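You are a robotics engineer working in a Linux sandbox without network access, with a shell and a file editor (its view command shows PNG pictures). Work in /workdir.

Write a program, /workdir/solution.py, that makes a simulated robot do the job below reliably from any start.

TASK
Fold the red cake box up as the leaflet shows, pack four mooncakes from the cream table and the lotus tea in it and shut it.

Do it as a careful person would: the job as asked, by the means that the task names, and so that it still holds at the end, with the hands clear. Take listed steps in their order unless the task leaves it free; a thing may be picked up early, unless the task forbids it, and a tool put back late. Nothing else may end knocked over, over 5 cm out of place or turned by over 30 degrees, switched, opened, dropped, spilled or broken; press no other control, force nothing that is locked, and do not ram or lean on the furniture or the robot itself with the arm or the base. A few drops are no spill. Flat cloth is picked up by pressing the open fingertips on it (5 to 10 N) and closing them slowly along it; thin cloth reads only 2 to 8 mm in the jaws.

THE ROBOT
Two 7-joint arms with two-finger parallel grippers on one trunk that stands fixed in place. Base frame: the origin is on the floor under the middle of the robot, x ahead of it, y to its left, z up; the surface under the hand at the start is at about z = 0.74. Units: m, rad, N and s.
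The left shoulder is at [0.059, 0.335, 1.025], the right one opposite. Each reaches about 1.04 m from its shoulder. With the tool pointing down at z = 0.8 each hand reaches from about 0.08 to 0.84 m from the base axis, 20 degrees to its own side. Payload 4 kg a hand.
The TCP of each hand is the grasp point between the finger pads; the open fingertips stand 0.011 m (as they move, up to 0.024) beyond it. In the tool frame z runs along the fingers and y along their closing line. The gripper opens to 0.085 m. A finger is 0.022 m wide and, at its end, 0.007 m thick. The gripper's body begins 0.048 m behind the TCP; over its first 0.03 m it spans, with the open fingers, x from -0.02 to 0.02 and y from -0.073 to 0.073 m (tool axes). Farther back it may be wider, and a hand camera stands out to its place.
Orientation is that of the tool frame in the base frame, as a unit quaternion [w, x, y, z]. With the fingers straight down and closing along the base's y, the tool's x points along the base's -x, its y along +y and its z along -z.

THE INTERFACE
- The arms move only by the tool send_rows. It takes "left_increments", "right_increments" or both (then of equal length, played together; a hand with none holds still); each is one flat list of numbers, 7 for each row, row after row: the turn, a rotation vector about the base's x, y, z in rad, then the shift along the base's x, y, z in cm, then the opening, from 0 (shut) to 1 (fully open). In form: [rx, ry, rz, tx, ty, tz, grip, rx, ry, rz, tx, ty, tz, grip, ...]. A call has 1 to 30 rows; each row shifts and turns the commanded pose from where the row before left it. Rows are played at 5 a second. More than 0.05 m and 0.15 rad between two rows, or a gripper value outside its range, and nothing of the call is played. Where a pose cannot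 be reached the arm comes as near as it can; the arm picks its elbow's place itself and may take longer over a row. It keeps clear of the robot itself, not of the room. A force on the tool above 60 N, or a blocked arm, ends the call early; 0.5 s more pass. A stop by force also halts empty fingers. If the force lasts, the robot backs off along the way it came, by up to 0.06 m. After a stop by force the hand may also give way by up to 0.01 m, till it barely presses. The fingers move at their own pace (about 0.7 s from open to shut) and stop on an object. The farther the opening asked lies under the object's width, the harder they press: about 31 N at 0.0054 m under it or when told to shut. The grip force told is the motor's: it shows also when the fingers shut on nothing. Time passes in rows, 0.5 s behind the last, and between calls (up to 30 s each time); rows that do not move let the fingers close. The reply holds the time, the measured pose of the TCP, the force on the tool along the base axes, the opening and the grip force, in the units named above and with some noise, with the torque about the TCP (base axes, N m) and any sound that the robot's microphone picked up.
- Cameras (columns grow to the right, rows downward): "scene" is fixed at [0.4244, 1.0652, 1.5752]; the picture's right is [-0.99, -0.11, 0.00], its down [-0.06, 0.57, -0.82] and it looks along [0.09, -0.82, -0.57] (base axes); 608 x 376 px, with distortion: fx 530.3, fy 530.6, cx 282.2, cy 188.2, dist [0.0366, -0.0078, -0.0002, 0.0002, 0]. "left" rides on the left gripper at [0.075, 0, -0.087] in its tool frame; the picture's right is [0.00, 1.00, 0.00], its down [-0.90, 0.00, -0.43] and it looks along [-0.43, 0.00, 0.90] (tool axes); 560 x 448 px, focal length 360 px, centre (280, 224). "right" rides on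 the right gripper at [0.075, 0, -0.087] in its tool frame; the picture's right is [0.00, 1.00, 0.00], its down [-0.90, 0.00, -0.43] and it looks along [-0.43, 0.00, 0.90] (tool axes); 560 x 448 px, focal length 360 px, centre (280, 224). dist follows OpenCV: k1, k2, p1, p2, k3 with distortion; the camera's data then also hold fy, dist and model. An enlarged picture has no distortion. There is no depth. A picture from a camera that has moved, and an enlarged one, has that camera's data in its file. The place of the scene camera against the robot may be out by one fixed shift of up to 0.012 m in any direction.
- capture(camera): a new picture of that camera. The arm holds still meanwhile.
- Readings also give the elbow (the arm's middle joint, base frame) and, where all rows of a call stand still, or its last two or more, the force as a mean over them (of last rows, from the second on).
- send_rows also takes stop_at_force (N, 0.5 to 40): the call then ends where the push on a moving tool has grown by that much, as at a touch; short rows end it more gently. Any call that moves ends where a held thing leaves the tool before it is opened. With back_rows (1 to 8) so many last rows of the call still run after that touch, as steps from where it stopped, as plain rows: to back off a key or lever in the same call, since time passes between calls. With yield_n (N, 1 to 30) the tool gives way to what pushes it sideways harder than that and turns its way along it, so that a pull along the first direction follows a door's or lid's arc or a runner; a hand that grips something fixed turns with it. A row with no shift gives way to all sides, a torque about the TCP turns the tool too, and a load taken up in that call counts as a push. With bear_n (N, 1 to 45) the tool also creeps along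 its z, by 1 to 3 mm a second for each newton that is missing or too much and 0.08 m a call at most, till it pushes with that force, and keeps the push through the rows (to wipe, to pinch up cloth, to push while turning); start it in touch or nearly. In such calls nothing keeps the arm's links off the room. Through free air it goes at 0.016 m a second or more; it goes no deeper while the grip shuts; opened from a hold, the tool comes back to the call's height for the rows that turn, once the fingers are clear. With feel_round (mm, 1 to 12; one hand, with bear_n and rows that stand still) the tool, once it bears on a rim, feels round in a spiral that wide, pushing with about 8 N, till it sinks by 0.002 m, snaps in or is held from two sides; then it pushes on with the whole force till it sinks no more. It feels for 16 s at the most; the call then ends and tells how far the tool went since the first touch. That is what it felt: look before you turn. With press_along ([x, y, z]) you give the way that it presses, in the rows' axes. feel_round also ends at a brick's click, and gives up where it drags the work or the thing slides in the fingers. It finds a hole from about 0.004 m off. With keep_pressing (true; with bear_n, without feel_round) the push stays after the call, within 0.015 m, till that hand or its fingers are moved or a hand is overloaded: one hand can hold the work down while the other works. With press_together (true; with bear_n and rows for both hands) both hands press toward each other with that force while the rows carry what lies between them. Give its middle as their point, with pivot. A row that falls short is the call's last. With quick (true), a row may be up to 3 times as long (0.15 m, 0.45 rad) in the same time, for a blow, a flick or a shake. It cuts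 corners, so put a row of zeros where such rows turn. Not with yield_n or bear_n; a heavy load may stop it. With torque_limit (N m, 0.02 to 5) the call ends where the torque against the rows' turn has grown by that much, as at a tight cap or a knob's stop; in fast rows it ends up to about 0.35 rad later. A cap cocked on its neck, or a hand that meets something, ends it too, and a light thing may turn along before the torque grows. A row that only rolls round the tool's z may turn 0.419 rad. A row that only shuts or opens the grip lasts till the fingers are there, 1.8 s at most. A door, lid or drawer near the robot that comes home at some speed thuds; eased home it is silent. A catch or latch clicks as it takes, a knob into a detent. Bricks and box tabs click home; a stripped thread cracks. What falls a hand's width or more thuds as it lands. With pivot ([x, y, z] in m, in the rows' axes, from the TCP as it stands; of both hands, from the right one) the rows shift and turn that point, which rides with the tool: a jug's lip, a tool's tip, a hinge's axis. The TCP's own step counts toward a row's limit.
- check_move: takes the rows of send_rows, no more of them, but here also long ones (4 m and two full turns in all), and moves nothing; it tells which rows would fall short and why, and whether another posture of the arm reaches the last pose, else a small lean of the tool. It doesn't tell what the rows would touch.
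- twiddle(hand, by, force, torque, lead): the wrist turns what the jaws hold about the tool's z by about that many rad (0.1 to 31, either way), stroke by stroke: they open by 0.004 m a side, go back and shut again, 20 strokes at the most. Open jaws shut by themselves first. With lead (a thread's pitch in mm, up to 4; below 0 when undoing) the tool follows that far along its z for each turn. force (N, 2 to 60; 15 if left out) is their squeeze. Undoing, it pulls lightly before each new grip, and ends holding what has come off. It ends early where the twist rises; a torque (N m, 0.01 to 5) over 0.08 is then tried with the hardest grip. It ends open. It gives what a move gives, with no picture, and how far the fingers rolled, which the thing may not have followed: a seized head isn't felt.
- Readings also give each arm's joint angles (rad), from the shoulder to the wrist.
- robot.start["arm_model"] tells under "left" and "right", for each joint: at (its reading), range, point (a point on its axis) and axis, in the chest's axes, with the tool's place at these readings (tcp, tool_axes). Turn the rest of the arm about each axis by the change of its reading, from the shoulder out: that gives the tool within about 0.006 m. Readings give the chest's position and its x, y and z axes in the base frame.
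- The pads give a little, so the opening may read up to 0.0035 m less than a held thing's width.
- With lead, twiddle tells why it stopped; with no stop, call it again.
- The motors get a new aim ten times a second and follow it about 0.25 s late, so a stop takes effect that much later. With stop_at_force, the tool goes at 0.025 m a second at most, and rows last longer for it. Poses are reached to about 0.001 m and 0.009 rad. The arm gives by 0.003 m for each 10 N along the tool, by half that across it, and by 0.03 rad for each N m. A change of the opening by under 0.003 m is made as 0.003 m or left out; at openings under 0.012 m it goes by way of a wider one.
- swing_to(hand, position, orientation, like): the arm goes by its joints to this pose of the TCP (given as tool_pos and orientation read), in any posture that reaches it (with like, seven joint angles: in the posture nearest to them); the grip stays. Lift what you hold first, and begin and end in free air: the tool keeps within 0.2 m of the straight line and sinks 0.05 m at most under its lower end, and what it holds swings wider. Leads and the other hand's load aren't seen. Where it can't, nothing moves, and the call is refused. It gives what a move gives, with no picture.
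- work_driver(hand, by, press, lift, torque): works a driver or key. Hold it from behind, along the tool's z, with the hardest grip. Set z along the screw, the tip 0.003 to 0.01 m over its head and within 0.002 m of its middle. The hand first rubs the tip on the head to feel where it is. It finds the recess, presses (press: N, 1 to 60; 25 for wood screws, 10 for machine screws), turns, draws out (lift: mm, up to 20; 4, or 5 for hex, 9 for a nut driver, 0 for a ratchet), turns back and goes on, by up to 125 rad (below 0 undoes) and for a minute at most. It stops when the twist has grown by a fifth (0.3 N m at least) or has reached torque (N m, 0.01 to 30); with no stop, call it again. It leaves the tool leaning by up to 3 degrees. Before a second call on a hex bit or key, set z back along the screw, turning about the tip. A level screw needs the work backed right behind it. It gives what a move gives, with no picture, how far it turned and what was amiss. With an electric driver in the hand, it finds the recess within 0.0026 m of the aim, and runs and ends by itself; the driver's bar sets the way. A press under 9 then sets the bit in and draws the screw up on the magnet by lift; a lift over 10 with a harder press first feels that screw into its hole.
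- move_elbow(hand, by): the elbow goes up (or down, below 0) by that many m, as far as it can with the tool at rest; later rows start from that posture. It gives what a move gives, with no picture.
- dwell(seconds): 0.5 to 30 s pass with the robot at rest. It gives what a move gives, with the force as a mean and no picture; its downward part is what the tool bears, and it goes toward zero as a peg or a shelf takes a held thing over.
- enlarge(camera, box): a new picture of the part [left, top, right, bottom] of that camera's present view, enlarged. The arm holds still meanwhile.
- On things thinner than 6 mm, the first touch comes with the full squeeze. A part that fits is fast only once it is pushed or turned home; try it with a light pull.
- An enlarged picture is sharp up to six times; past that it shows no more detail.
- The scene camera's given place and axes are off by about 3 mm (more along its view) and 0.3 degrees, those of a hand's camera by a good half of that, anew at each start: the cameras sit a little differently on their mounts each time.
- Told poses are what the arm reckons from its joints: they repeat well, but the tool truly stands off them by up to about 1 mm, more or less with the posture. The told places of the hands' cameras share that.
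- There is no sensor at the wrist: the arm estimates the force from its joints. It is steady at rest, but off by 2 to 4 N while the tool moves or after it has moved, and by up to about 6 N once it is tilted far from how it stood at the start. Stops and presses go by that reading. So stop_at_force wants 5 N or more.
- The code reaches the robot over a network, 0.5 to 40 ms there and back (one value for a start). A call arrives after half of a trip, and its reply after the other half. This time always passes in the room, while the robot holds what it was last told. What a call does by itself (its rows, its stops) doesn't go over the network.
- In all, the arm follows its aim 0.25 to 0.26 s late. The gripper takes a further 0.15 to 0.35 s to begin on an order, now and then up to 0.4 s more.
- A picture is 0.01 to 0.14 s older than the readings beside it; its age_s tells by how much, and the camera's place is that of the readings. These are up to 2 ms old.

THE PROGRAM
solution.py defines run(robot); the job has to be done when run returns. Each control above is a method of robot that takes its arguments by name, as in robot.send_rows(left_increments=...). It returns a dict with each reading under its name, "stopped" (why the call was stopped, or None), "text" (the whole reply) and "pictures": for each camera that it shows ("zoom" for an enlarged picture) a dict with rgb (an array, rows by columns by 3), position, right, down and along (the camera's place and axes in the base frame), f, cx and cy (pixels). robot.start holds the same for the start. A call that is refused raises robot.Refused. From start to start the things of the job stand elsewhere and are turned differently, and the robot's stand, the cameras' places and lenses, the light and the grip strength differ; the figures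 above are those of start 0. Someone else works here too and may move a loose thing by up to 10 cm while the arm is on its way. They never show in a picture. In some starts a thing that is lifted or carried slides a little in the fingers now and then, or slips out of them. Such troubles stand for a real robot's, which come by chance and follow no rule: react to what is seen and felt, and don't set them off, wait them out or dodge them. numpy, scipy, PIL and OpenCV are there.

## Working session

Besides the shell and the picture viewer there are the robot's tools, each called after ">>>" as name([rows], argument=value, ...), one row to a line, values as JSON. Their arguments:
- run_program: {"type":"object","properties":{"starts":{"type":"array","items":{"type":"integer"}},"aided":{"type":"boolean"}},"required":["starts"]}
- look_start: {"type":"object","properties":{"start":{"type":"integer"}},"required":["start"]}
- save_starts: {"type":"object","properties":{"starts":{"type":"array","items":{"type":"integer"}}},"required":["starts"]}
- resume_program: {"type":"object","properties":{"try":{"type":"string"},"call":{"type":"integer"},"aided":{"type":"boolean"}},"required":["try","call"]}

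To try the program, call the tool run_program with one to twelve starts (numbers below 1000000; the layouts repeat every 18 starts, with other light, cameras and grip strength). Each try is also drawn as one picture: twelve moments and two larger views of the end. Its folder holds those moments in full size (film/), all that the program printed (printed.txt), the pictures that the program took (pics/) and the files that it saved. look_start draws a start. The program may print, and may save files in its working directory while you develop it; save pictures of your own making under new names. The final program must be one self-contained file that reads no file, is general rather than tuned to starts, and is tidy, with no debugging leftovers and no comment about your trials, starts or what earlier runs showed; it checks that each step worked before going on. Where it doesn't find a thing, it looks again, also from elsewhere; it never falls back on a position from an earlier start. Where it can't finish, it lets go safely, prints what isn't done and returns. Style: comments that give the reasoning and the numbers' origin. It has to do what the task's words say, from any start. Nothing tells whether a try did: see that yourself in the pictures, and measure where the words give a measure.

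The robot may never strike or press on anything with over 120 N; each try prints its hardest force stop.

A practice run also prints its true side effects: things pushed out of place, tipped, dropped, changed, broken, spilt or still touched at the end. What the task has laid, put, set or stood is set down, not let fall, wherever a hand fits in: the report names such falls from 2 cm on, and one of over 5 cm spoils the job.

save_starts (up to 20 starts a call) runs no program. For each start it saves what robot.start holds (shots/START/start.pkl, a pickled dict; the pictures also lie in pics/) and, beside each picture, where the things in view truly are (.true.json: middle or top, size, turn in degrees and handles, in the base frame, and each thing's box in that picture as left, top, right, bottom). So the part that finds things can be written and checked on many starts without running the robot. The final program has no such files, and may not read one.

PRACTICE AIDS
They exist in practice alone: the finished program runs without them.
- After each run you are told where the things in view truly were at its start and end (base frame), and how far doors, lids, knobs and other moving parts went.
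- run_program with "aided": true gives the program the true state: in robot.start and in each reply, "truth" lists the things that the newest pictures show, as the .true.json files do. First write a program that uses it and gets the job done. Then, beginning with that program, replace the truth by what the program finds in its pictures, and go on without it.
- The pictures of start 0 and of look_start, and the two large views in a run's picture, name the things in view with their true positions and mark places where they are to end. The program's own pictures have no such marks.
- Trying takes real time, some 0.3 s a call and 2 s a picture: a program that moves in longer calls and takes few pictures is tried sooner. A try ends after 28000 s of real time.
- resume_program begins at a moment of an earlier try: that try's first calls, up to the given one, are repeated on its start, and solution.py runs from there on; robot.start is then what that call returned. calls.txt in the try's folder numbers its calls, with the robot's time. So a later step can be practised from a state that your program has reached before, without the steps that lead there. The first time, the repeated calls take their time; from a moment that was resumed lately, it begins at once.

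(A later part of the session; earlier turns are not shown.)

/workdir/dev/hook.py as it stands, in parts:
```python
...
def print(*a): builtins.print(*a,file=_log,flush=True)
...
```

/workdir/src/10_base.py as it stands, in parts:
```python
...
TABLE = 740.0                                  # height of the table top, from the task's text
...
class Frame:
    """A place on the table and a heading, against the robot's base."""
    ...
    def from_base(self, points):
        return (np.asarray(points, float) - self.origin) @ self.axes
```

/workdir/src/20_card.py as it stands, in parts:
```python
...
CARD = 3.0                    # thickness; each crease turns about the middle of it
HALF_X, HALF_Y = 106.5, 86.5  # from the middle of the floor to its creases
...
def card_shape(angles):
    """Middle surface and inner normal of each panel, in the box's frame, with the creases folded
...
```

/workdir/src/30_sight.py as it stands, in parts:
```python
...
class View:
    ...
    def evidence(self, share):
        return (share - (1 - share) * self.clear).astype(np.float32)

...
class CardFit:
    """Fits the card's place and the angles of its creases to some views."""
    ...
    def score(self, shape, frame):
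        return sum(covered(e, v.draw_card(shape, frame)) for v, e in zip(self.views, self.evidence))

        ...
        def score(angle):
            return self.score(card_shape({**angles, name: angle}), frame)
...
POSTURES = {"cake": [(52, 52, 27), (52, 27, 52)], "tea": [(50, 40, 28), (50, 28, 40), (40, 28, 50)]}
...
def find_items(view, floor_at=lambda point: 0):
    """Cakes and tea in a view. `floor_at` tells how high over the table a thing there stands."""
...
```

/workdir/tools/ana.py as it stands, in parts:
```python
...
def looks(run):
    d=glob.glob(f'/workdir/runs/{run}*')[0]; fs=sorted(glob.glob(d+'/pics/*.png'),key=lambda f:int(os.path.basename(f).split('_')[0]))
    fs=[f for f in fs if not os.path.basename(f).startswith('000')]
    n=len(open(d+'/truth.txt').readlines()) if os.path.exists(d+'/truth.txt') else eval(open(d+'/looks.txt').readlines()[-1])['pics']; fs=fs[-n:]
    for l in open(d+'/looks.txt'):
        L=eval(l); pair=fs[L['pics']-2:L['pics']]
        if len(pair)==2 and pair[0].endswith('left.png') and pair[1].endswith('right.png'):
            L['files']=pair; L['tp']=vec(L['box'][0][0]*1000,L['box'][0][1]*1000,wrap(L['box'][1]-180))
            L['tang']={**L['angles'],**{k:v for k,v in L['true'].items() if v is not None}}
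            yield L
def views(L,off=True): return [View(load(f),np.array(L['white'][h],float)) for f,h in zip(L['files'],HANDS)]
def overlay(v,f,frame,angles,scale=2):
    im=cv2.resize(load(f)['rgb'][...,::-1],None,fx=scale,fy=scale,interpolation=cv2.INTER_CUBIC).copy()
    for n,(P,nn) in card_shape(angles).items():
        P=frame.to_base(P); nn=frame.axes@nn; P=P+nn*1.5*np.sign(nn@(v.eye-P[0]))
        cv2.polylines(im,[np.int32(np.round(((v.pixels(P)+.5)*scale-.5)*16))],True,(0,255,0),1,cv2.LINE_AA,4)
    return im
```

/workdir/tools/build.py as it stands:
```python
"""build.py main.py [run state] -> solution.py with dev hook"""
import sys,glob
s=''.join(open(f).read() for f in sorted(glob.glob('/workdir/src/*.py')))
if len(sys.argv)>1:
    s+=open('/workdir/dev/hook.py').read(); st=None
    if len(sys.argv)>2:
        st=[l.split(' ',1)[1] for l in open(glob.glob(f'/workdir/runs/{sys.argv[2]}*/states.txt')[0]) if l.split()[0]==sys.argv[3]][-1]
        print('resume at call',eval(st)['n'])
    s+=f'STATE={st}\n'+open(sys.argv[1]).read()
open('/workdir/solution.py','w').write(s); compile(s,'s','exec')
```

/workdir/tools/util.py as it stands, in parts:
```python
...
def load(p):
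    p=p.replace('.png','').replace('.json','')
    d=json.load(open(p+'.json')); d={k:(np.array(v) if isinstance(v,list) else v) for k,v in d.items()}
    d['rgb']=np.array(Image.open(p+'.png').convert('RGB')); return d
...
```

```bash
cd /workdir; cat tools/util.py; cat > /tmp/t7.py <<'EOF'
import sys; sys.path.insert(0,'/workdir/tools')
from ana import *
for L in looks('053_start4'):
    vs=views(L); fr=Frame(*L['place'])
    fl=lambda at: CARD*np.all(np.abs(fr.from_base([*at[:2],TABLE])[:2])<(HALF_X,HALF_Y))
    print(L['n'],*['%s%s%s %.2f'%(i.kind[0],fr.from_base([*i.at,TABLE])[:2].round(),'' if i.size==POSTURES[i.kind][0] else i.size,i.match) for i in find_items(vs[0],fl)])
EOF
python3 /tmp/t7.py
```

```text
import json, numpy as np, cv2, glob
from PIL import Image
def load(p):
    p=p.replace('.png','').replace('.json','')
    d=json.load(open(p+'.json')); d={k:(np.array(v) if isinstance(v,list) else v) for k,v in d.items()}
    d['rgb']=np.array(Image.open(p+'.png').convert('RGB')); return d
def project(c,P):
    P=np.asarray(P,float)-c['position']
    z=P@c['along']; x=P@c['right']/z; y=P@c['down']/z
    if 'dist' in c:
        k1,k2,p1,p2,k3=c['dist']; r2=x*x+y*y; g=1+k1*r2+k2*r2**2+k3*r2**3
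        x,y=x*g+2*p1*x*y+p2*(r2+2*x*x),y*g+p1*(r2+2*y*y)+2*p2*x*y
    return np.stack([c['cx']+c['f']*x,c['cy']+c.get('fy',c['f'])*y],-1)
def Rz(a): return np.array([[np.cos(a),-np.sin(a),0],[np.sin(a),np.cos(a),0],[0,0,1]])
def ortho(c,o,yaw,xr,yr,res,z=0.7425):
    xs=np.arange(xr[1],xr[0],-res); ys=np.arange(yr[1],yr[0],-res)
    X,Y=np.meshgrid(xs,ys,indexing='ij')
    P=np.stack([X,Y,0*X],-1)@Rz(yaw).T+[o[0],o[1],z]
    uv=(project(c,P)-0.5).astype(np.float32)
    im=cv2.remap(c['rgb'],uv[...,0],uv[...,1],cv2.INTER_CUBIC)
    h,w=c['rgb'].shape[:2]
    ok=(uv[...,0]>1)&(uv[...,0]<w-2)&(uv[...,1]>1)&(uv[...,1]<h-2)
    return im,ok,uv
291 c[-59. -34.] 0.96 c[143. 210.] 0.95 c[-129.  220.] 1.36
305 c[-60. -36.] 0.95 c[-1. -8.] 0.95 c[139. 212.] 0.94 c[-132.  219.] 1.34
319 c[-60. -35.] 0.94 c[-1. -7.] 0.94 c[-52.  41.] 0.96 c[-132.  220.] 1.25
334 c[-60. -36.] 0.95 c[-1. -9.] 0.95 c[56. 38.] 0.96 c[-52.  39.] 0.95
348 c[-60. -35.] 0.95 c[-1. -8.] 0.95 c[56. 39.] 0.96 c[-53.  41.] 0.95 t[ 67. -40.] 1.04
```

>>> run_program(starts=[0,1,7,10,13,16], aided=true)

```text
start 0: the program ran to its end; ended at 612 s after 335 calls; force stops 0; side effects: none; picture: runs/057_start0/film.png
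truly, at the start (base frame, m): red cake box middle [0.47, -0.036, 0.741], turned 178.0 degrees; mooncake middle [0.672, -0.312, 0.753], turned 13.0 degrees; red cake box inside top [0.47, -0.038, 0.743], turned 178.0 degrees; mooncake middle [0.484, -0.451, 0.753], turned -40.0 degrees; mooncake middle [0.463, 0.234, 0.753], turned -55.0 degrees; mooncake middle [0.596, 0.363, 0.753], turned -36.0 degrees; lotus tea middle [0.708, -0.171, 0.754], turned -85.0 degrees; red cake box left lid wing middle [0.583, -0.26, 0.741], turned to 0.0 degrees (shut 90.0, open 0.0); red cake box lid middle [0.462, -0.252, 0.741], turned to 0.0 degrees (shut 90.0, open 0.0); red cake box lid flap middle [0.458, -0.353, 0.741], turned to 0.0 degrees (shut 90.0, open 0.0); red cake box back wall middle [0.466, -0.147, 0.741], turned to -0.0 degrees (shut 90.0, open 0.0); red cake box left back ear middle [0.597, -0.151, 0.741], turned to 0.0 degrees (shut 90.0, open 0.0); red cake box inner wall middle [0.477, 0.129, 0.741], turned to -0.0 degrees (shut 90.0, open 0.0); red cake box wall top middle [0.476, 0.102, 0.741], turned to -0.0 degrees (shut 90.0, open 0.0); red cake box front wall middle [0.475, 0.075, 0.741], turned to -0.0 degrees (shut 90.0, open 0.0); red cake box right lid wing middle [0.342, -0.251, 0.741], turned to 0.0 degrees (shut 90.0, open 0.0)
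truly, at the end (base frame, m): red cake box middle [0.503, 0.003, 0.741], turned -179.0 degrees; red cake box wall top middle [0.501, 0.087, 0.79], turned to 79.4 degrees (shut 90.0, open 0.0); red cake box lid middle [0.503, -0.002, 0.787], turned to 91.3 degrees (shut 90.0, open 0.0); red cake box inner wall middle [0.501, 0.083, 0.767], turned to 99.6 degrees (shut 90.0, open 0.0); red cake box front wall middle [0.501, 0.09, 0.766], turned to 89.5 degrees (shut 90.0, open 0.0); red cake box right lid wing middle [0.401, -0.001, 0.769], turned to 89.8 degrees (shut 90.0, open 0.0); red cake box right side middle [0.396, 0.001, 0.766], turned to 89.3 degrees (shut 90.0, open 0.0); red cake box left side middle [0.61, 0.006, 0.766], turned to 89.3 degrees (shut 90.0, open 0.0); red cake box back wall middle [0.505, -0.083, 0.766], turned to 90.2 degrees (shut 90.0, open 0.0); box leaflet middle [0.846, 0.102, 0.873], turned -105.0 degrees
truly, parts that move: red cake box left lid wing turns from 90 (shut) to 0 (open) degrees: 0 at the start, 0 to 159.4 on the way, 92.9 at the end; red cake box lid turns from 90 (shut) to 0 (open) degrees: 0 at the start, -7.8 to 91.3 on the way, 91.3 at the end; red cake box lid flap turns from 90 (shut) to 0 (open) degrees: 0 at the start, 0 to 119.3 on the way, 89 at the end; red cake box back wall turns from 90 (shut) to 0 (open) degrees: -0 at the start, -0 to 90.6 on the way, 90.2 at the end; red cake box left back ear turns from 90 (shut) to 0 (open) degrees: 0 at the start, -19.1 to 153.5 on the way, 89.7 at the end; red cake box inner wall turns from 90 (shut) to 0 (open) degrees: -0 at the start, -0.1 to 109.9 on the way, 99.6 at the end; red cake box wall top turns from 90 (shut) to 0 (open) degrees: -0 at the start, -0.2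 to 84.3 on the way, 79.4 at the end; red cake box front wall turns from 90 (shut) to 0 (open) degrees: -0 at the start, -0 to 94.3 on the way, 89.5 at the end
DONE

start 1: the program ran to its end; ended at 458 s after 268 calls; force stops 0; side effects: none; picture: runs/057_start1/film.png
truly, at the start (base frame, m): red cake box middle [0.528, 0.014, 0.741], turned 149.0 degrees; mooncake middle [0.499, 0.341, 0.753], turned -63.0 degrees; red cake box inside top [0.528, 0.013, 0.743], turned 149.0 degrees; mooncake middle [0.562, -0.398, 0.753], turned -17.0 degrees; mooncake middle [0.403, 0.312, 0.753], turned -74.0 degrees; mooncake middle [0.728, -0.348, 0.753], turned 50.0 degrees; lotus tea middle [0.668, -0.224, 0.754], turned 149.0 degrees; red cake box left lid wing middle [0.52, -0.236, 0.741], turned to 0.0 degrees (shut 90.0, open 0.0); red cake box lid middle [0.418, -0.171, 0.741], turned to 0.0 degrees (shut 90.0, open 0.0); red cake box right front ear middle [0.474, 0.178, 0.741], turned to -0.0 degrees (shut 90.0, open 0.0); red cake box left back ear middle [0.584, -0.147, 0.741], turned to 0.0 degrees (shut 90.0, open 0.0); red cake box lid flap middle [0.366, -0.258, 0.741], turned to 0.0 degrees (shut 90.0, open 0.0); red cake box wall top middle [0.599, 0.133, 0.741], turned to -0.0 degrees (shut 90.0, open 0.0); red cake box inner wall middle [0.613, 0.156, 0.741], turned to -0.0 degrees (shut 90.0, open 0.0); red cake box front wall middle [0.585, 0.11, 0.741], turned to -0.0 degrees (shut 90.0, open 0.0); red cake box back wall middle [0.472, -0.081, 0.741], turned to -0.0 degrees (shut 90.0, open 0.0)
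truly, at the end (base frame, m): red cake box middle [0.513, 0.077, 0.742], turned 178.0 degrees; mooncake middle [0.499, 0.34, 0.753], turned -63.0 degrees; red cake box inside top [0.513, 0.075, 0.743], turned 178.0 degrees; mooncake middle [0.562, -0.398, 0.753], turned -17.0 degrees; mooncake middle [0.403, 0.312, 0.753], turned -74.0 degrees; mooncake middle [0.728, -0.348, 0.753], turned 50.0 degrees; lotus tea middle [0.668, -0.224, 0.754], turned 149.0 degrees; red cake box inner wall middle [0.517, 0.175, 0.796], turned to 70.1 degrees (shut 90.0, open 0.0); red cake box wall top middle [0.518, 0.195, 0.781], turned to 31.8 degrees (shut 90.0, open 0.0); red cake box front wall middle [0.517, 0.179, 0.76], turned to 48.7 degrees (shut 90.0, open 0.0); red cake box right front ear middle [0.436, 0.164, 0.769], turned to 88.2 degrees (shut 90.0, open 0.0); red cake box left front ear middle [0.597, 0.158, 0.769], turned to 85.9 degrees (shut 90.0, open 0.0); red cake box lid middle [0.503, -0.139, 0.742], turned to -0.0 degrees (shut 90.0, open 0.0); red cake box lid flap middle [0.499, -0.24, 0.742], turned to 0.0 degrees (shut 90.0, open 0.0); red cake box right side middle [0.403, 0.081, 0.766], turned to 83.3 degrees (shut 90.0, open 0.0); red cake box left side middle [0.622, 0.072, 0.766], turned to 83.4 degrees (shut 90.0, open 0.0)
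truly, parts that move: red cake box left lid wing turns from 90 (shut) to 0 (open) degrees: 0 at the start, 0 to 0 on the way, 0 at the end; red cake box lid turns from 90 (shut) to 0 (open) degrees: 0 at the start, 0 to 0 on the way, -0 at the end; red cake box right front ear turns from 90 (shut) to 0 (open) degrees: -0 at the start, -18.5 to 151.7 on the way, 88.2 at the end; red cake box left back ear turns from 90 (shut) to 0 (open) degrees: 0 at the start, -18.4 to 0.1 on the way, -5.6 at the end; red cake box lid flap turns from 90 (shut) to 0 (open) degrees: 0 at the start, 0 to 0 on the way, 0 at the end; red cake box wall top turns from 90 (shut) to 0 (open) degrees: -0 at the start, -0.1 to 59 on the way, 31.8 at the end; red cake box inner wall turns from 90 (shut) to 0 (open) degrees: -0 at the start, -0 to 122.2 on the way, 70.1 at the end; red cake box front wall turns from 90 (shut) to 0 (open) degrees: -0 at the start, -0 to 95 on the way, 48.7 at the end
GIVE UP front wall the inner wall's tabs did not click home

start 7: the program ran to its end; ended at 593 s after 323 calls; force stops 0; side effects: none; picture: runs/057_start7/film.png
truly, at the start (base frame, m): red cake box middle [0.641, 0.13, 0.741], turned 166.0 degrees; mooncake middle [0.576, 0.423, 0.753], turned -102.0 degrees; red cake box inside top [0.641, 0.129, 0.743], turned 166.0 degrees; mooncake middle [0.79, -0.306, 0.753], turned -158.0 degrees; mooncake middle [0.719, 0.397, 0.753], turned -74.0 degrees; mooncake middle [0.614, -0.274, 0.753], turned -67.0 degrees; lotus tea middle [0.804, -0.154, 0.754], turned 165.0 degrees; red cake box right front ear middle [0.541, 0.271, 0.741], turned to -0.0 degrees (shut 90.0, open 0.0); red cake box right side middle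 [0.514, 0.161, 0.741], turned to 0.0 degrees (shut 90.0, open 0.0); red cake box lid flap middle [0.566, -0.178, 0.741], turned to 0.0 degrees (shut 90.0, open 0.0); red cake box front wall middle [0.668, 0.238, 0.741], turned to -0.0 degrees (shut 90.0, open 0.0); red cake box wall top middle [0.674, 0.264, 0.741], turned to -0.0 degrees (shut 90.0, open 0.0); red cake box right back ear middle [0.488, 0.054, 0.741], turned to 0.0 degrees (shut 90.0, open 0.0); red cake box inner wall middle [0.68, 0.291, 0.741], turned to -0.0 degrees (shut 90.0, open 0.0); red cake box lid middle [0.59, -0.08, 0.741], turned to 0.0 degrees (shut 90.0, open 0.0); red cake box right lid wing middle [0.472, -0.054, 0.741], turned to 0.0 degrees (shut 90.0, open 0.0)
truly, at the end (base frame, m): red cake box middle [0.621, 0.145, 0.741], turned 179.0 degrees; red cake box wall top middle [0.623, 0.228, 0.79], turned to 82.6 degrees (shut 90.0, open 0.0); red cake box lid middle [0.621, 0.14, 0.787], turned to 91.5 degrees (shut 90.0, open 0.0); red cake box inner wall middle [0.623, 0.224, 0.767], turned to 96.4 degrees (shut 90.0, open 0.0); red cake box front wall middle [0.623, 0.232, 0.766], turned to 89.4 degrees (shut 90.0, open 0.0); red cake box right lid wing middle [0.519, 0.145, 0.768], turned to 90.1 degrees (shut 90.0, open 0.0); red cake box left side middle [0.728, 0.142, 0.766], turned to 89.3 degrees (shut 90.0, open 0.0); red cake box right side middle [0.515, 0.147, 0.766], turned to 89.3 degrees (shut 90.0, open 0.0); red cake box back wall middle [0.619, 0.058, 0.766], turned to 90.3 degrees (shut 90.0, open 0.0); box leaflet middle [0.98, 0.121, 0.873], turned -83.0 degrees
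truly, parts that move: red cake box right front ear turns from 90 (shut) to 0 (open) degrees: -0 at the start, -19.4 to 151.2 on the way, 89.6 at the end; red cake box right side turns from 90 (shut) to 0 (open) degrees: 0 at the start, 0 to 143.1 on the way, 89.3 at the end; red cake box lid flap turns from 90 (shut) to 0 (open) degrees: 0 at the start, 0 to 119.1 on the way, 88.8 at the end; red cake box front wall turns from 90 (shut) to 0 (open) degrees: -0 at the start, -0 to 92.8 on the way, 89.4 at the end; red cake box wall top turns from 90 (shut) to 0 (open) degrees: -0 at the start, -0.3 to 97.2 on the way, 82.6 at the end; red cake box right back ear turns from 90 (shut) to 0 (open) degrees: 0 at the start, -19.4 to 158.2 on the way, 89.8 at the end; red cake box inner wall turns from 90 (shut) to 0 (open) degrees: -0 at the start, -0.3 to 109 on the way, 96.4 at the end; red cake box lid turns from 90 (shut) to 0 (open) degrees: 0 at the start, -8.2 to 91.5 on the way, 91.5 at the end
DONE

start 10: the program ran to its end; ended at 448 s after 277 calls; force stops 0; side effects: none; picture: runs/057_start10/film.png
truly, at the start (base frame, m): red cake box middle [0.572, 0.063, 0.741], turned -167.0 degrees; mooncake middle [0.693, 0.317, 0.753], turned -49.0 degrees; red cake box inside top [0.572, 0.061, 0.743], turned -167.0 degrees; mooncake middle [0.424, 0.387, 0.753], turned -90.0 degrees; mooncake middle [0.677, -0.285, 0.753], turned -114.0 degrees; mooncake middle [0.647, -0.401, 0.753], turned -69.0 degrees; lotus tea middle [0.849, -0.235, 0.754], turned 6.0 degrees; red cake box wall top middle [0.541, 0.198, 0.741], turned to -0.0 degrees (shut 90.0, open 0.0); red cake box inner wall middle [0.536, 0.224, 0.741], turned to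 -0.0 degrees (shut 90.0, open 0.0); red cake box front wall middle [0.547, 0.171, 0.741], turned to -0.0 degrees (shut 90.0, open 0.0); red cake box right front ear middle [0.42, 0.144, 0.741], turned to -0.0 degrees (shut 90.0, open 0.0); red cake box right lid wing middle [0.502, -0.178, 0.741], turned to 0.0 degrees (shut 90.0, open 0.0); red cake box left front ear middle [0.674, 0.201, 0.741], turned to -0.0 degrees (shut 90.0, open 0.0); red cake box right side middle [0.444, 0.034, 0.741], turned to 0.0 degrees (shut 90.0, open 0.0); red cake box right back ear middle [0.468, -0.073, 0.741], turned to 0.0 degrees (shut 90.0, open 0.0); red cake box left side middle [0.699, 0.091, 0.741], turned to 0.0 degrees (shut 90.0, open 0.0)
truly, at the end (base frame, m): red cake box middle [0.556, 0.128, 0.742], turned -178.0 degrees; mooncake middle [0.693, 0.317, 0.753], turned -49.0 degrees; red cake box inside top [0.556, 0.126, 0.743], turned -178.0 degrees; mooncake middle [0.424, 0.387, 0.753], turned -90.0 degrees; mooncake middle [0.677, -0.285, 0.753], turned -114.0 degrees; mooncake middle [0.647, -0.401, 0.753], turned -69.0 degrees; lotus tea middle [0.849, -0.235, 0.754], turned 6.0 degrees; red cake box inner wall middle [0.552, 0.225, 0.797], turned to 67.4 degrees (shut 90.0, open 0.0); red cake box wall top middle [0.551, 0.246, 0.782], turned to 33.2 degrees (shut 90.0, open 0.0); red cake box front wall middle [0.552, 0.23, 0.76], turned to 50.2 degrees (shut 90.0, open 0.0); red cake box right front ear middle [0.472, 0.21, 0.769], turned to 86.2 degrees (shut 90.0, open 0.0); red cake box left front ear middle [0.632, 0.216, 0.768], turned to 86.5 degrees (shut 90.0, open 0.0); red cake box lid middle [0.565, -0.088, 0.741], turned to 0.0 degrees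 (shut 90.0, open 0.0); red cake box lid flap middle [0.57, -0.189, 0.742], turned to 0.0 degrees (shut 90.0, open 0.0); red cake box right side middle [0.447, 0.123, 0.766], turned to 83.4 degrees (shut 90.0, open 0.0); red cake box left side middle [0.665, 0.133, 0.766], turned to 84.3 degrees (shut 90.0, open 0.0)
truly, parts that move: red cake box wall top turns from 90 (shut) to 0 (open) degrees: -0 at the start, -0.1 to 63.2 on the way, 33.2 at the end; red cake box inner wall turns from 90 (shut) to 0 (open) degrees: -0 at the start, -0 to 120.5 on the way, 67.4 at the end; red cake box front wall turns from 90 (shut) to 0 (open) degrees: -0 at the start, -0 to 94.4 on the way, 50.2 at the end; red cake box right front ear turns from 90 (shut) to 0 (open) degrees: -0 at the start, -19.1 to 148.8 on the way, 86.2 at the end; red cake box right lid wing turns from 90 (shut) to 0 (open) degrees: 0 at the start, 0 to 0 on the way, 0 at the end; red cake box left front ear turns from 90 (shut) to 0 (open) degrees: -0 at the start, -21.2 to 150.2 on the way, 86.5 at the end; red cake box right side turns from 90 (shut) to 0 (open) degrees: 0 at the start, 0 to 143 on the way, 83.4 at the end; red cake box right back ear turns from 90 (shut) to 0 (open) degrees: 0 at the start, -19 to 0 on the way, -5.8 at the end
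GIVE UP front wall the inner wall's tabs did not click home

start 13: the program ran to its end; ended at 679 s after 366 calls; force stops 0; side effects: none; picture: runs/057_start13/film.png
truly, at the start (base frame, m): red cake box middle [0.607, 0.079, 0.742], turned 164.0 degrees; mooncake middle [0.616, -0.311, 0.753], turned -144.0 degrees; red cake box inside top [0.607, 0.077, 0.743], turned 164.0 degrees; mooncake middle [0.417, 0.453, 0.753], turned -113.0 degrees; mooncake middle [0.676, 0.351, 0.753], turned -33.0 degrees; mooncake middle [0.823, -0.209, 0.753], turned -19.0 degrees; lotus tea middle [0.741, -0.152, 0.754], turned 124.0 degrees; red cake box right front ear middle [0.514, 0.224, 0.742], turned to -0.0 degrees (shut 90.0, open 0.0); red cake box inner wall middle [0.654, 0.237, 0.742], turned to 0.0 degrees (shut 90.0, open 0.0); red cake box wall top middle [0.646, 0.212, 0.742], turned to 0.0 degrees (shut 90.0, open 0.0); red cake box front wall middle [0.639, 0.185, 0.742], turned to -0.0 degrees (shut 90.0, open 0.0); red cake box right side middle [0.482, 0.116, 0.742], turned to -0.0 degrees (shut 90.0, open 0.0); red cake box right lid wing middle [0.43, -0.097, 0.742], turned to 0.0 degrees (shut 90.0, open 0.0); red cake box lid flap middle [0.518, -0.225, 0.741], turned to 0.0 degrees (shut 90.0, open 0.0); red cake box lid middle [0.546, -0.128, 0.741], turned to 0.0 degrees (shut 90.0, open 0.0); red cake box left front ear middle [0.764, 0.15, 0.742], turned to 0.0 degrees (shut 90.0, open 0.0)
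truly, at the end (base frame, m): red cake box middle [0.53, 0.078, 0.741], turned 176.0 degrees; red cake box wall top middle [0.536, 0.161, 0.79], turned to 80.1 degrees (shut 90.0, open 0.0); red cake box lid middle [0.53, 0.073, 0.786], turned to 92.3 degrees (shut 90.0, open 0.0); red cake box inner wall middle [0.535, 0.157, 0.767], turned to 98.9 degrees (shut 90.0, open 0.0); red cake box front wall middle [0.536, 0.164, 0.766], turned to 89.5 degrees (shut 90.0, open 0.0); red cake box right lid wing middle [0.428, 0.082, 0.767], turned to 89.6 degrees (shut 90.0, open 0.0); red cake box right side middle [0.424, 0.085, 0.766], turned to 89.4 degrees (shut 90.0, open 0.0); red cake box left side middle [0.637, 0.071, 0.766], turned to 89.4 degrees (shut 90.0, open 0.0); red cake box back wall middle [0.524, -0.009, 0.766], turned to 90.0 degrees (shut 90.0, open 0.0); box leaflet middle [0.882, 0.142, 0.873], turned -93.0 degrees
truly, parts that move: red cake box right front ear turns from 90 (shut) to 0 (open) degrees: -0 at the start, -17.8 to 149.6 on the way, 89.6 at the end; red cake box inner wall turns from 90 (shut) to 0 (open) degrees: 0 at the start, -0.2 to 109.6 on the way, 98.9 at the end; red cake box wall top turns from 90 (shut) to 0 (open) degrees: 0 at the start, -0.4 to 88.8 on the way, 80.1 at the end; red cake box front wall turns from 90 (shut) to 0 (open) degrees: -0 at the start, -0 to 95.4 on the way, 89.5 at the end; red cake box right side turns from 90 (shut) to 0 (open) degrees: -0 at the start, -0 to 142.5 on the way, 89.4 at the end; red cake box right lid wing turns from 90 (shut) to 0 (open) degrees: 0 at the start, 0 to 159.9 on the way, 89.6 at the end; red cake box lid flap turns from 90 (shut) to 0 (open) degrees: 0 at the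 start, 0 to 119.1 on the way, 87.9 at the end; red cake box lid turns from 90 (shut) to 0 (open) degrees: 0 at the start, -6.1 to 92.3 on the way, 92.3 at the end
DONE

start 16: the program ran to its end; ended at 572 s after 284 calls; force stops 0; side effects: none; picture: runs/057_start16/film.png
truly, at the start (base frame, m): red cake box middle [0.526, -0.033, 0.741], turned -177.0 degrees; mooncake middle [0.736, -0.302, 0.753], turned 91.0 degrees; red cake box inside top [0.526, -0.035, 0.743], turned -177.0 degrees; mooncake middle [0.427, 0.283, 0.753], turned -94.0 degrees; mooncake middle [0.724, -0.419, 0.753], turned -121.0 degrees; mooncake middle [0.552, 0.256, 0.753], turned -42.0 degrees; lotus tea middle [0.808, -0.228, 0.754], turned -167.0 degrees; red cake box inner wall middle [0.518, 0.131, 0.741], turned to -0.0 degrees (shut 90.0, open 0.0); red cake box wall top middle [0.519, 0.105, 0.741], turned to -0.0 degrees (shut 90.0, open 0.0); red cake box front wall middle [0.52, 0.077, 0.741], turned to -0.0 degrees (shut 90.0, open 0.0); red cake box lid flap middle [0.542, -0.35, 0.741], turned to 0.0 degrees (shut 90.0, open 0.0); red cake box lid middle [0.537, -0.249, 0.741], turned to 0.0 degrees (shut 90.0, open 0.0); red cake box left front ear middle [0.651, 0.085, 0.741], turned to -0.0 degrees (shut 90.0, open 0.0); red cake box left lid wing middle [0.657, -0.247, 0.741], turned to 0.0 degrees (shut 90.0, open 0.0); red cake box right lid wing middle [0.416, -0.259, 0.741], turned to 0.0 degrees (shut 90.0, open 0.0); red cake box back wall middle [0.531, -0.144, 0.741], turned to -0.0 degrees (shut 90.0, open 0.0)
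truly, at the end (base frame, m): red cake box middle [0.575, 0.006, 0.741], turned 177.0 degrees; mooncake middle [0.736, -0.302, 0.753], turned 91.0 degrees; red cake box inside top [0.575, 0.004, 0.743], turned 177.0 degrees; mooncake middle [0.427, 0.283, 0.753], turned -94.0 degrees; mooncake middle [0.724, -0.419, 0.753], turned -121.0 degrees; lotus tea middle [0.808, -0.228, 0.754], turned -167.0 degrees; red cake box lid flap middle [0.56, -0.276, 0.838], turned to 66.6 degrees (shut 90.0, open 0.0); red cake box wall top middle [0.58, 0.089, 0.79], turned to 82.8 degrees (shut 90.0, open 0.0); red cake box lid middle [0.564, -0.197, 0.795], turned to -20.6 degrees (shut 90.0, open 0.0); red cake box left lid wing middle [0.665, -0.2, 0.814], turned to 93.9 degrees (shut 90.0, open 0.0); red cake box right lid wing middle [0.462, -0.189, 0.814], turned to 89.7 degrees (shut 90.0, open 0.0); red cake box inner wall middle [0.579, 0.085, 0.767], turned to 96.3 degrees (shut 90.0, open 0.0); red cake box front wall middle [0.58, 0.092, 0.766], turned to 89.4 degrees (shut 90.0, open 0.0); red cake box left side middle [0.682, 0.0, 0.766], turned to 88.8 degrees (shut 90.0, open 0.0); red cake box right side middle [0.468, 0.012, 0.766], turned to 88.8 degrees (shut 90.0, open 0.0); red cake box back wall middle [0.569, -0.1, 0.756], turned to 37.7 degrees (shut 90.0, open 0.0)
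truly, parts that move: red cake box inner wall turns from 90 (shut) to 0 (open) degrees: -0 at the start, -0 to 108.6 on the way, 96.3 at the end; red cake box wall top turns from 90 (shut) to 0 (open) degrees: -0 at the start, -0.2 to 82.8 on the way, 82.8 at the end; red cake box front wall turns from 90 (shut) to 0 (open) degrees: -0 at the start, -0 to 92.9 on the way, 89.4 at the end; red cake box lid flap turns from 90 (shut) to 0 (open) degrees: 0 at the start, 0 to 115.9 on the way, 66.6 at the end; red cake box lid turns from 90 (shut) to 0 (open) degrees: 0 at the start, -31.9 to 0.1 on the way, -20.6 at the end; red cake box left front ear turns from 90 (shut) to 0 (open) degrees: -0 at the start, -24.4 to 153.4 on the way, 89.6 at the end; red cake box left lid wing turns from 90 (shut) to 0 (open) degrees: 0 at the start, 0 to 160.5 on the way, 93.9 at the end; red cake box right lid wing turns from 90 (shut) to 0 (open) degrees: 0 at the start, 0 to 160.9 on the way, 89.7 at the end
GIVE UP back wall the back wall does not stay up
```

```bash
cd /workdir; for s in 1 10; do echo "#### $s"; sed -n '/== ears/,$p' runs/057_start$s/log.txt | grep -v push | cut -c1-170 | head -34; done; echo; grep push runs/057_start1/log.txt | head -9 | cut -c1-150; echo '#### 16'; sed -n '/== flaps/,$p' runs/057_start16/log.txt | cut -c1-170
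```

```text
#### 1
== ears #99 t=188 real 347
   bite [88.9 -2.1] [97.7 -0.3] [13.8  3.1] [  1.2 -44.6   7.1] [-2.4 -2.9 34.9]
  first   #108 l [  0.2 185.7  40.8] F[-0.6 10.8  1.4] g0.0/28
   bite [91.2 -1.9] [99.5 -0.3] [13.9  4. ] [  1.2 -42.7   7.1] [-2.5 -3.3 35.1]
  up      #113 l [-0.1 89.3 89.6] F[-0.7  5.   2. ] g0.0/28 r [  1.2 -42.7   7.1] F[-2.4 -3.5 34.9] g0.0/28
  bent    #114 l [ 0.6 53.6 60.7] F[-5.8  5.1 18.9] g0.0/28 r [  1.2 -42.6   7.1] F[-2.  -3.2 34.6] g0.0/28
look #120 t=233 p18 [508.7  78.4  -2.3] err[-1.3  3.4 -0.3] fw=68/53 wt=0/29 (iw 11) fs=76/80 ns=80/80
  roll1   #128 l [-0.3 67.  44.4] F[-3.1  5.2 11.8] g47.3/3 r [  0.7 -44.9   7.1] F[-0.9 -0.3 34.9] g0.0/27
   !! #129 t=256.1 ['stopped in row 13 (left hand): the held thing left the tool; the commanded pose is now the measured one']
  roll2   #130 l [ 0.3 72.9 15. ] F[-0.7 -0.2  4.6] g28.1/2 r [  1.1 -44.8   7. ] F[-2.  -1.3 40.6] g0.0/28
  seat20  #137 l [ 0.8 81.4 50. ] F[-0.4  1.6 20.8] g0.0/28 r [  0.7 -44.8   7. ] F[-1.8 -1.1 40.5] g0.0/28
  seat32  #141 l [ 0.2 81.9 49.7] F[-2.7  1.  31.2] g0.0/28 r [  0.7 -44.8   7. ] F[-1.2 -0.6 39.8] g0.0/28
  seat44  #145 l [ 0.1 81.7 49.8] F[-2.7  2.5 43. ] g0.0/28 r [  0.8 -44.8   7. ] F[-0.9 -0.6 39.5] g0.0/28
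look #150 t=279 p20 [509.1  79.7  -2.3] err[-1.9  2.7 -0.3] fw=66/50 wt=0/31 (iw 62) fs=80/83 ns=82/83
  roll1   #157 l [-2.  65.4 39.7] F[-0.9  5.1  2.5] g45.5/1 r [  1.  -44.5   7.1] F[-4.  -3.2 34.4] g0.0/28
  roll2   #158 l [-1.3 70.6 22.9] F[-6.6 -0.8 18.1] g31.2/16 r [  1.  -44.7   7.1] F[-3.4 -2.8 34. ] g0.0/28
  seat20  #166 l [-1.9 82.  49.5] F[-2.1  1.1 24.2] g0.0/28 r [  1.1 -44.4   7.1] F[-3.1 -2.3 33.7] g0.0/28
  seat32  #170 l [-0.5 82.9 49.5] F[-2.8  1.  32. ] g0.0/28 r [  1.2 -44.3   7.1] F[-2.8 -2.  33.3] g0.0/28
  seat44  #174 l [-0.8 82.5 49.5] F[-2.9  2.9 43.6] g0.0/28 r [  1.3 -44.4   7.1] F[-2.5 -2.  33.2] g0.0/28
look #179 t=325 p22 [510.9  80.   -2.3] err[-1.1  3.  -0.3] fw=66/49 wt=0/32 (iw 67) fs=81/83 ns=82/83
  roll1   #187 l [-2.2 67.2 38.5] F[-0.7  4.   3.5] g45.5/0 r [  1.4 -45.4   7.1] F[-2.4 -0.6 34.9] g0.0/28
  roll2   #188 l [-1.7 71.6 15.2] F[-2.1 -1.9  7.8] g28.1/3 r [  1.5 -45.3   7.1] F[-1.8  0.7 34.4] g0.0/28
  seat20  #195 l [-1.9 83.3 49.5] F[-0.4  1.4 22.1] g0.0/28 r [  1.4 -45.3   7.1] F[-1.4  1.2 34. ] g0.0/28
  seat32  #198 l [-1.9 82.9 49.4] F[-3.7  1.3 28.6] g0.0/27 r [  1.4 -45.3   7.1] F[-1.   1.3 33.8] g0.0/28
  seat44  #202 l [-1.7 83.  49.3] F[-4.   1.9 43.8] g0.0/28 r [  1.4 -45.2   7.2] F[-0.7  1.5 33.4] g0.0/28
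   off [('left', array([-2.4, -0.6, -1.8]))]
look #208 t=367 p24 [511.2  79.9  -2.3] err[-0.8  2.9 -0.3] fw=65/48 wt=0/32 (iw 68) fs=80/83 ns=82/83
  roll1   #216 l [ 0.3 68.1 40.3] F[-2.3  4.2  2.2] g45.5/1 r [  1.8 -44.6   7. ] F[-1.2 -1.4 35.9] g0.0/28
  roll2   #217 l [ 0.6 73.3 14.9] F[-1.5 -2.4  6.5] g28.1/2 r [  1.8 -44.6   7. ] F[-1.2 -1.5 36.4] g0.0/28
  seat20  #223 l [ 0.5 83.6 49.7] F[-3.6  2.4 22. ] g0.0/28 r [  1.7 -44.3   7. ] F[-0.5 -0.8 35.4] g0.0/28
  seat32  #227 l [ 0.7 83.5 49.5] F[-1.6  1.1 29.2] g0.0/28 r [  1.8 -44.3   7. ] F[-0.3 -0.8 35.3] g0.0/28
  seat44  #231 l [ 0.5 83.6 49.4] F[-3.4  2.  41.8] g0.0/28 r [  1.8 -44.3   7. ] F[ 0.1 -0.5 35. ] g0.0/28
look #236 t=412 p26 [511.   80.5  -2.1] err[-1.   2.5 -0.1] fw=65/48 wt=0/32 (iw 69) fs=81/83 ns=82/83
  roll1   #244 l [-1.2 67.2 39.6] F[-1.   4.9  1.4] g45.2/1 r [  2.  -44.3   7. ] F[-2.  -0.8 35.5] g0.0/28
#### 10
== ears #105 t=193 real 358
   bite [90.  -2.3] [99.5 -0.5] [12.6  2.1] [  2.1 -44.5   6.1] [-3.  -1.3 34. ]
  first   #115 l [  0.2 179.8  39.4] F[0.9 0.5 0.3] g0.0/32
   bite [90.2 -1.8] [99.4 -0.4] [12.7  1.8] [  2.1 -44.5   6.1] [-2.9 -1.5 34. ]
  up      #120 l [-0.2 90.8 88.9] F[0.9 1.6 2.9] g0.0/31 r [  2.1 -44.4   6.1] F[-2.8 -1.7 34. ] g0.0/31
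  bent    #121 l [ 0.6 55.4 60. ] F[-3.5  2.8 17.6] g0.0/31 r [  2.2 -44.4   6.1] F[-2.4 -1.4 33.7] g0.0/31
look #127 t=240 p18 [552.1 129.1   2.5] err[ 1.1  2.1 -0.5] fw=96/53 wt=42/31 (iw 9) fs=80/81 ns=82/81
look #130 t=242 p20 [552.1 129.1   2.5] err[ 1.1  2.1 -0.5] (fw 53) (wt 31) (iw 9)
  seat20  #147 l [ 2.9 82.8 17.9] F[ 1.2 -1.4  3.2] g0.0/33 r [  3.2 -44.1   6.4] F[-0.4 -0.5 35.5] g0.0/32
  seat32  #153 l [-0.2 84.2 18.5] F[ 0.6 -0.   2.9] g0.0/33 r [  3.2 -44.1   6.4] F[-0.5 -0.5 35.5] g0.0/30
  seat44  #159 l [ 2.1 85.4 18.8] F[ 0.8 -1.1  1.9] g0.0/33 r [  3.2 -44.    6.4] F[-0.4 -0.5 35.4] g0.0/31
look #164 t=285 p22 [553.1 128.4   2.3] err[ 1.1  1.4 -0.7] fw=32/41 wt=47/26 (iw 7) fs=80/81 ns=82/81
   off [('left', array([ 1.2,  2.1, -1.5]))]
  roll1   #174 l [ 0.6 67.4 44.4] F[-0.3  2.6  7.6] g46.0/1 r [  2.9 -44.1   6.3] F[-2.3 -0.5 35.3] g0.0/31
  roll2   #175 l [ 2.5 73.6 17.5] F[ 1.4 -1.2  5.8] g28.1/2 r [  2.8 -44.1   6.3] F[-2.3 -0.3 35.3] g0.0/31
  seat20  #182 l [ 0.9 82.4 49.8] F[-1.1 -0.3 23. ] g0.0/31 r [  2.8 -44.1   6.3] F[-2.1 -1.  35.1] g0.0/31
  seat32  #186 l [ 1.1 82.1 49.6] F[-0.6  0.9 28.5] g0.0/30 r [  2.8 -44.1   6.3] F[-1.9 -0.9 34.8] g0.0/31
  seat44  #190 l [ 0.8 82.2 49.5] F[-3.  -0.1 41.5] g0.0/31 r [  2.9 -44.1   6.3] F[-1.5 -0.6 34.5] g0.0/31
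look #195 t=332 p24 [553.9 130.3   2.3] err[ 0.9  3.3 -0.7] fw=92/51 wt=46/33 (iw 60) fs=83/84 ns=84/83
look #198 t=334 p26 [554.1 129.6   2.3] err[ 1.1  2.6 -0.7] (fw 51) (wt 33) (iw 60)
   off [('right', array([ 2.9, -0.4,  0.7]))]
   !! #206 t=346.1 ["stopped in row 2 (left hand): the force on the tool changed by as much as was asked; the commanded pose now lies on the row's line, as far along as t
Trouble in lock_front: stopped in row 2 (left hand): the force on the tool changed by as much as was asked; the commanded pose now lies on the row's line, as far along as
   off [('right', array([-1.8,  0.8, -2.3]))]
look #211 t=351 p28 [553.9 129.3   2.3] err[-0.1  2.3 -0.7] fw=47/46 wt=47/33 (iw 60) fs=81/84 ns=86/83
  roll1   #220 l [ 0.1 66.6 39.1] F[1.5 2.5 1.7] g45.6/1 r [  1.9 -43.9   6.2] F[-2.1 -1.1 34.3] g0.0/31
  roll2   #221 l [ 0.7 72.3 21.1] F[-4.6  0.2 17.7] g29.6/12 r [  1.8 -43.8   6.3] F[-1.6 -0.8 33.9] g0.0/31
  seat20  #227 l [ 0.5 83.  49.8] F[-1.9 -0.3 23.2] g0.0/32 r [  1.9 -43.7   6.2] F[-1.3 -0.6 33.5] g0.0/31
  seat32  #231 l [ 0.5 82.7 49.5] F[-1.8  0.5 33.9] g0.0/31 r [  1.9 -43.7   6.3] F[-1.1 -0.5 33.5] g0.0/31
  seat44  #236 l [ 1.4 82.1 49.5] F[ 0.6  0.2 43.3] g0.0/31 r [  2.  -43.8   6.3] F[-0.8 -0.2 33. ] g0.0/31
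   off [('left', array([ 0.5,  1.5, -2. ]))]
look #242 t=398 p30 [554.5 130.4   2.5] err[-0.5  2.4 -0.5] fw=54/50 wt=46/33 (iw 64) fs=82/84 ns=86/83
  roll1   #251 l [-0.8 66.5 41. ] F[0.3 2.9 0.9] g45.6/1 r [  1.9 -44.3   6.2] F[-1.6  1.3 34.4] g0.0/31
  roll2   #252 l [ 0.7 72.4 20. ] F[-0.8 -1.  11.7] g28.8/5 r [  1.9 -44.4   6.2] F[-1.4  1.4 34.2] g0.0/31

  push-8  #131 l [ 0.1 81.7 10.2] F[-0.7  3.7  4. ] g9.1/37 r [  0.7 -44.8   7. ] F[-2.2 -1.3 40.7] g0.0/28
  push-8  #159 l [-1.2 74.2 17.3] F[-5.1 -3.1 16. ] g23.7/32 r [  0.8 -44.7   7.1] F[-3.4 -2.6 33.9] g0.0/28
  push-4  #160 l [-1.2 80.5 12.7] F[-1.3  0.4  7.6] g9.1/31 r [  0.8 -44.7   7.1] F[-3.6 -2.8 34.1] g0.0/28
  push-8  #189 l [-1.6 80.6 10.7] F[0.5 1.1 6.2] g9.1/38 r [  1.4 -45.5   7.1] F[-1.6  1.2 34.2] g0.0/28
  push-8  #218 l [ 0.7 81.1 11.3] F[-1.5  0.1  7.5] g9.1/38 r [  1.8 -44.5   7. ] F[-1.2 -1.2 36.1] g0.0/28
  push-8  #247 l [ 0.5 78.9 11.7] F[-1.8  3.5  3.9] g9.1/37 r [  2.6 -44.8   7.1] F[ 0.2 -4.5 37.2] g0.0/28
#### 16
== flaps #234 t=449 real 825
  grip    #239 l [61.9  9.   6.5] F[-2.3  1.7 25.7] g0.0/35 r [-101.4 -185.2   15.2] F[-3.4  2.6  3. ] g2.8/40
  top     #240 l [66.7 13.9  6.6] F[ 3.4  5.8 24.3] g0.0/35 r [-104.5  -84.2  100. ] F[-12.8 -11.1   2.3] g3.2/40
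look #246 t=479 p32 [558.9  -7.8   0.2] err[ 1.9 -0.8 -0.8] (wt 83) (iw 96) bw=22/? (l -18) (nw 90)
  grip    #251 l [61.6  9.   6.5] F[-2.2  1.4 25.1] g0.0/34 r [-101.5 -173.    51.5] F[-3.2  0.8 -0.8] g2.8/39
  top     #252 l [68.  15.3  7. ] F[ 5.7  7.  22.9] g0.0/35 r [-104.8  -84.5   99.7] F[-12.7 -11.2   2.1] g3.2/39
look #258 t=510 p34 [563.4  -4.1  -0.6] err[ 1.4 -1.1  0.4] (wt 83) (iw 96) bw=24/? (l -18) (nw 90)
  grip    #263 l [61.6  9.3  6.5] F[-1.9  1.9 25.8] g0.0/34 r [-101.5 -173.1   52. ] F[-2.7 -0.5 -0.2] g2.8/39
  top     #264 l [68.5 15.3  6.8] F[ 4.9  7.7 25.8] g0.0/34 r [-104.3  -84.5   99.8] F[-11.8 -11.7   4.2] g3.2/40
look #270 t=539 p36 [570.4  -0.6  -2. ] err[ 1.4 -1.6 -0. ] (wt 83) (iw 96) bw=23/? (l -19) (nw 90)
  grip    #275 l [62.   8.7  6.7] F[-2.4  2.1 24.8] g0.0/35 r [-101.5 -173.1   50.9] F[-4.9 -0.9  2.4] g2.8/40
  top     #276 l [69.5 16.2  7.1] F[ 5.8  6.7 23.6] g0.0/35 r [-104.   -83.7  100.2] F[-16.  -12.6   3.2] g3.2/40
look #282 t=570 p38 [576.6   4.4  -3.3] err[ 1.6 -1.6 -0.3] (wt 83) (iw 96) bw=22/? (l -21) (nw 90)
GIVE UP back wall the back wall does not stay up
          #282 l [ -7.   89.7 294.1] F[ 0.  -0.3  0.2] g0.0/35 r [   0.6 -260.9  294.2] F[-0.5 -0.4 -1. ] g0.0/36
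   peek #283 [-1.7  1.5] (0, 0) fw=89 wt=83 iw=96 bw=38 l=-21 f=67 fs=89 fw=94 ns=89 nw=90
left elbow [ 265.2  134.1 1335.9] q [ 45.  42.  51.  53. -31.  96. -94.] right elbow [ 255.  -180.1 1366.1] q [ 40.  35.  60.  70. -30.  90. -77.]
```

```bash
cd /workdir; for s in 0 7 13 16; do echo "#### $s"; sed -n '/== ears/,/== front/p' runs/057_start$s/log.txt | grep -Ev "bite|first|up  |bent" | cut -c1-130 | sed 's/ r \[.*//' ; done;  grep push runs/057_start10/log.txt | head -19 | cut -c1-70
```

```text
#### 0
== ears #83 t=150 real 255
look #103 t=191 p16 [500.   -1.9   0.8] err[-0.   1.1 -0.2] fw=68/53 wt=0/32 (iw 9) fs=82/81 ns=80/81
  roll1   #111 l [ 0.2 67.8 44. ] F[-2.6  3.   9.2] g46.5/2
  roll2   #112 l [ 0.7 74.  16.4] F[-0.5 -2.2  5.4] g26.7/2
  push-8  #113 l [ 0.9 78.9 15.4] F[-2.   0.4 10. ] g16.5/24
  push-4  #114 l [ 0.8 79.7 15.3] F[-2.5 -4.1  9. ] g15.3/20
  push0   #115 l [ 0.7 82.4 15.4] F[-2.2 -6.   7.9] g9.3/22
   !! #119 t=222.3 ['heard: click, click']
  seat20  #120 l [ 0.1 82.9 50.9] F[-2.9  1.8 18.8] g0.0/20
look #125 t=227 p18 [500.1  -3.4   0.7] err[ 0.1 -0.4 -0.3] fw=96/90 wt=42/79 (iw 100) fs=90/89 ns=87/89
look #128 t=230 p20 [499.3  -3.4   1.3] err[-0.7 -0.4  0.3] (wt 79) (iw 100)
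== front #128 t=230 real 409
#### 7
== ears #86 t=154 real 257
look #109 t=201 p16 [612.7 141.9  -0.8] err[0.7 1.9 0.2] fw=67/52 wt=-0/36 (iw 8) fs=84/84 ns=83/83
  roll1   #118 l [ 0.  67.8 43.5] F[-3.3  4.5  7.1] g46.5/2
   !! #119 t=222.8 ['stopped in row 13 (left hand): the held thing left the tool; the commanded pose is now the measured one']
  roll2   #120 l [ 1.7 73.9 15.9] F[4.7 0.7 3.5] g27.6/3
  push-8  #121 l [-0.4 76.7 11.7] F[ 1.8 -1.5  4.2] g21.6/23
  push-4  #122 l [-0.4 77.7 11.9] F[ 2.5 -4.7  3.5] g19.6/24
  push0   #123 l [-0.4 78.4 11.9] F[ 2.  -8.7  3.3] g18.4/20
  push4   #124 l [-0.5 82.8 12. ] F[-0.1 -8.6  4.7] g9.2/20
   !! #128 t=237.6 ['heard: click, click']
  seat20  #130 l [ 0.7 82.1 50.9] F[-2.1 -0.4 18.5] g0.0/19
look #135 t=244 p18 [613.4 141.6  -0.9] err[0.4 0.6 0.1] fw=96/90 wt=42/81 (iw 98) fs=89/89 ns=88/89
look #138 t=246 p20 [613.4 141.6  -0.9] err[0.4 0.6 0.1] (wt 81) (iw 98)
== front #138 t=246 real 433
#### 13
== ears #104 t=201 real 349
   off [('left', array([ 2.1,  2.4, -0.1]))]
look #126 t=247 p18 [525.4  71.3  -3.3] err[-0.6  3.3 -0.3] fw=68/53 wt=0/32 (iw 6) fs=79/80 ns=80/80
  roll1   #135 l [-0.6 67.  44.7] F[-0.8  3.2  8. ] g46.5/2
  roll2   #136 l [ 0.1 72.2 15.9] F[ 0.6 -1.4  5.1] g28.5/1
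  push-8  #137 l [ 0.4 76.1 14. ] F[-1.  -2.7  8.1] g19.2/21
  push-4  #138 l [ 0.3 77.3 14.1] F[-0.5 -6.3  6.7] g17.3/21
  push0   #139 l [ 0.2 78.4 14. ] F[-0.1 -9.6  6.3] g14.5/21
  push4   #140 l [ 0.2 81.  14. ] F[ -0.3 -13.6   6. ] g9.2/21
   !! #145 t=282.2 ['heard: click, click']
  seat20  #146 l [-0.5 83.  50.2] F[-1.7  1.  20.3] g0.0/11
look #151 t=288 p20 [525.9  69.5  -3.8] err[ 0.9  1.5 -0.8] fw=96/90 wt=42/80 (iw 99) fs=90/89 ns=88/89
look #154 t=291 p22 [525.9  70.2  -3.8] err[ 0.9  2.2 -0.8] (wt 80) (iw 99)
== front #154 t=291 real 512
#### 16
== ears #102 t=194 real 346
look #123 t=238 p18 [551.3  -9.9   1.8] err[ 1.3  0.1 -0.2] fw=67/52 wt=-0/? (iw 12) fs=84/84 ns=83/84
  roll1   #131 l [ 0.  68.1 42.9] F[-0.7  2.5  7. ] g46.4/2
   !! #132 t=262.6 ['stopped in row 13 (left hand): the held thing left the tool; the commanded pose is now the measured one']
  roll2   #133 l [ 1.6 74.  15.8] F[2.1 1.2 5.2] g28.8/3
  push-8  #134 l [ 1.1 79.1 13.4] F[1.4 4.2 8.6] g18.8/44
  push-4  #135 l [ 1.  83.6 13.9] F[0.5 3.7 7.2] g9.2/45
   !! #139 t=271.9 ['heard: click, click']
  seat20  #141 l [-0.5 81.8 51.6] F[-0.4  1.  18.7] g0.0/35
look #146 t=278 p20 [551.5 -10.2   1.8] err[ 1.5 -0.2 -0.2] fw=96/90 wt=43/81 (iw 98) fs=88/89 ns=88/89
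look #149 t=280 p22 [551.5 -11.    1.8] err[ 1.5 -1.  -0.2] (wt 81) (iw 98)
== front #149 t=280 real 513
  push-8  #139 l [ 0.2 80.3  9.8] F[ 1.1 -1.8  2.1] g0.0/33 r [  3.2 -
  push-8  #176 l [ 1.8 82.6 12.7] F[-1.1  3.2  4.7] g9.2/41 r [  2.8 -
  push-8  #222 l [ 1.5 81.4 13.4] F[-2.1  3.1  9.8] g9.6/10 r [  1.8 -
  push-8  #253 l [ 0.9 77.3 15.4] F[-1.2 -0.   9.1] g18.0/32 r [  1.9 
  push-4  #254 l [ 1.2 81.7 14.2] F[ 1.3  0.1 10.1] g9.2/39 r [  1.9 -
```

```bash
cd /workdir; cat > /tmp/t7.py <<'EOF'
import sys; sys.path.insert(0,'/workdir/tools')
from ana import *
ims=[]
for run,ns in (('057_start10',(127,195)),('057_start1',(120,150))):
  for L in looks(run+('/' if 0 else '')) :
    if L['n'] in ns:
        vs=views(L); fit=CardFit(vs); fr=Frame(*L['place'])
        print(run,L['n'],[round(fit.score(card_shape({**L['tang'],'front wall':a,'wall top':b,'inner wall':c}),fr)-fit.score(card_shape(L['tang']),fr)) for a,b,c in((0,0,0),(50,33,9),(50,33,65),(68,0,0),(96,42,0),(90,90,90))])
        im=overlay(vs[0],L['files'][0],fr,L['tang'],1); ims.append(np.hstack([load(L['files'][0])['rgb'][...,::-1],im,cv2.cvtColor(np.uint8((vs[0].evidence(vs[0].card)+1)*127),cv2.COLOR_GRAY2BGR)])[40:330])
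cv2.imwrite('/tmp/m.png',np.vstack(ims))
EOF
sed -i "s#d=glob.glob(f'/workdir/runs/{run}\*')\[0\]#d=sorted(glob.glob(f'/workdir/runs/{run}*'))[0]#" tools/ana.py; sed -i "s#glob.glob(f'/workdir/runs/{sys.argv\[2\]}\*/states.txt')\[0\]#f'/workdir/runs/{sys.argv[2]}/states.txt'#" tools/build.py; python3 /tmp/t7.py
```

```text
057_start10 127 [-13257, -494, 2085, -1436, 2435, 2180]
057_start10 195 [-16178, -3703, -61, -5094, -2778, -3028]
057_start1 120 [-14676, -458, 808, -1029, 66, -121]
057_start1 150 [-15754, -2053, 99, -3481, -4150, -4287]
```

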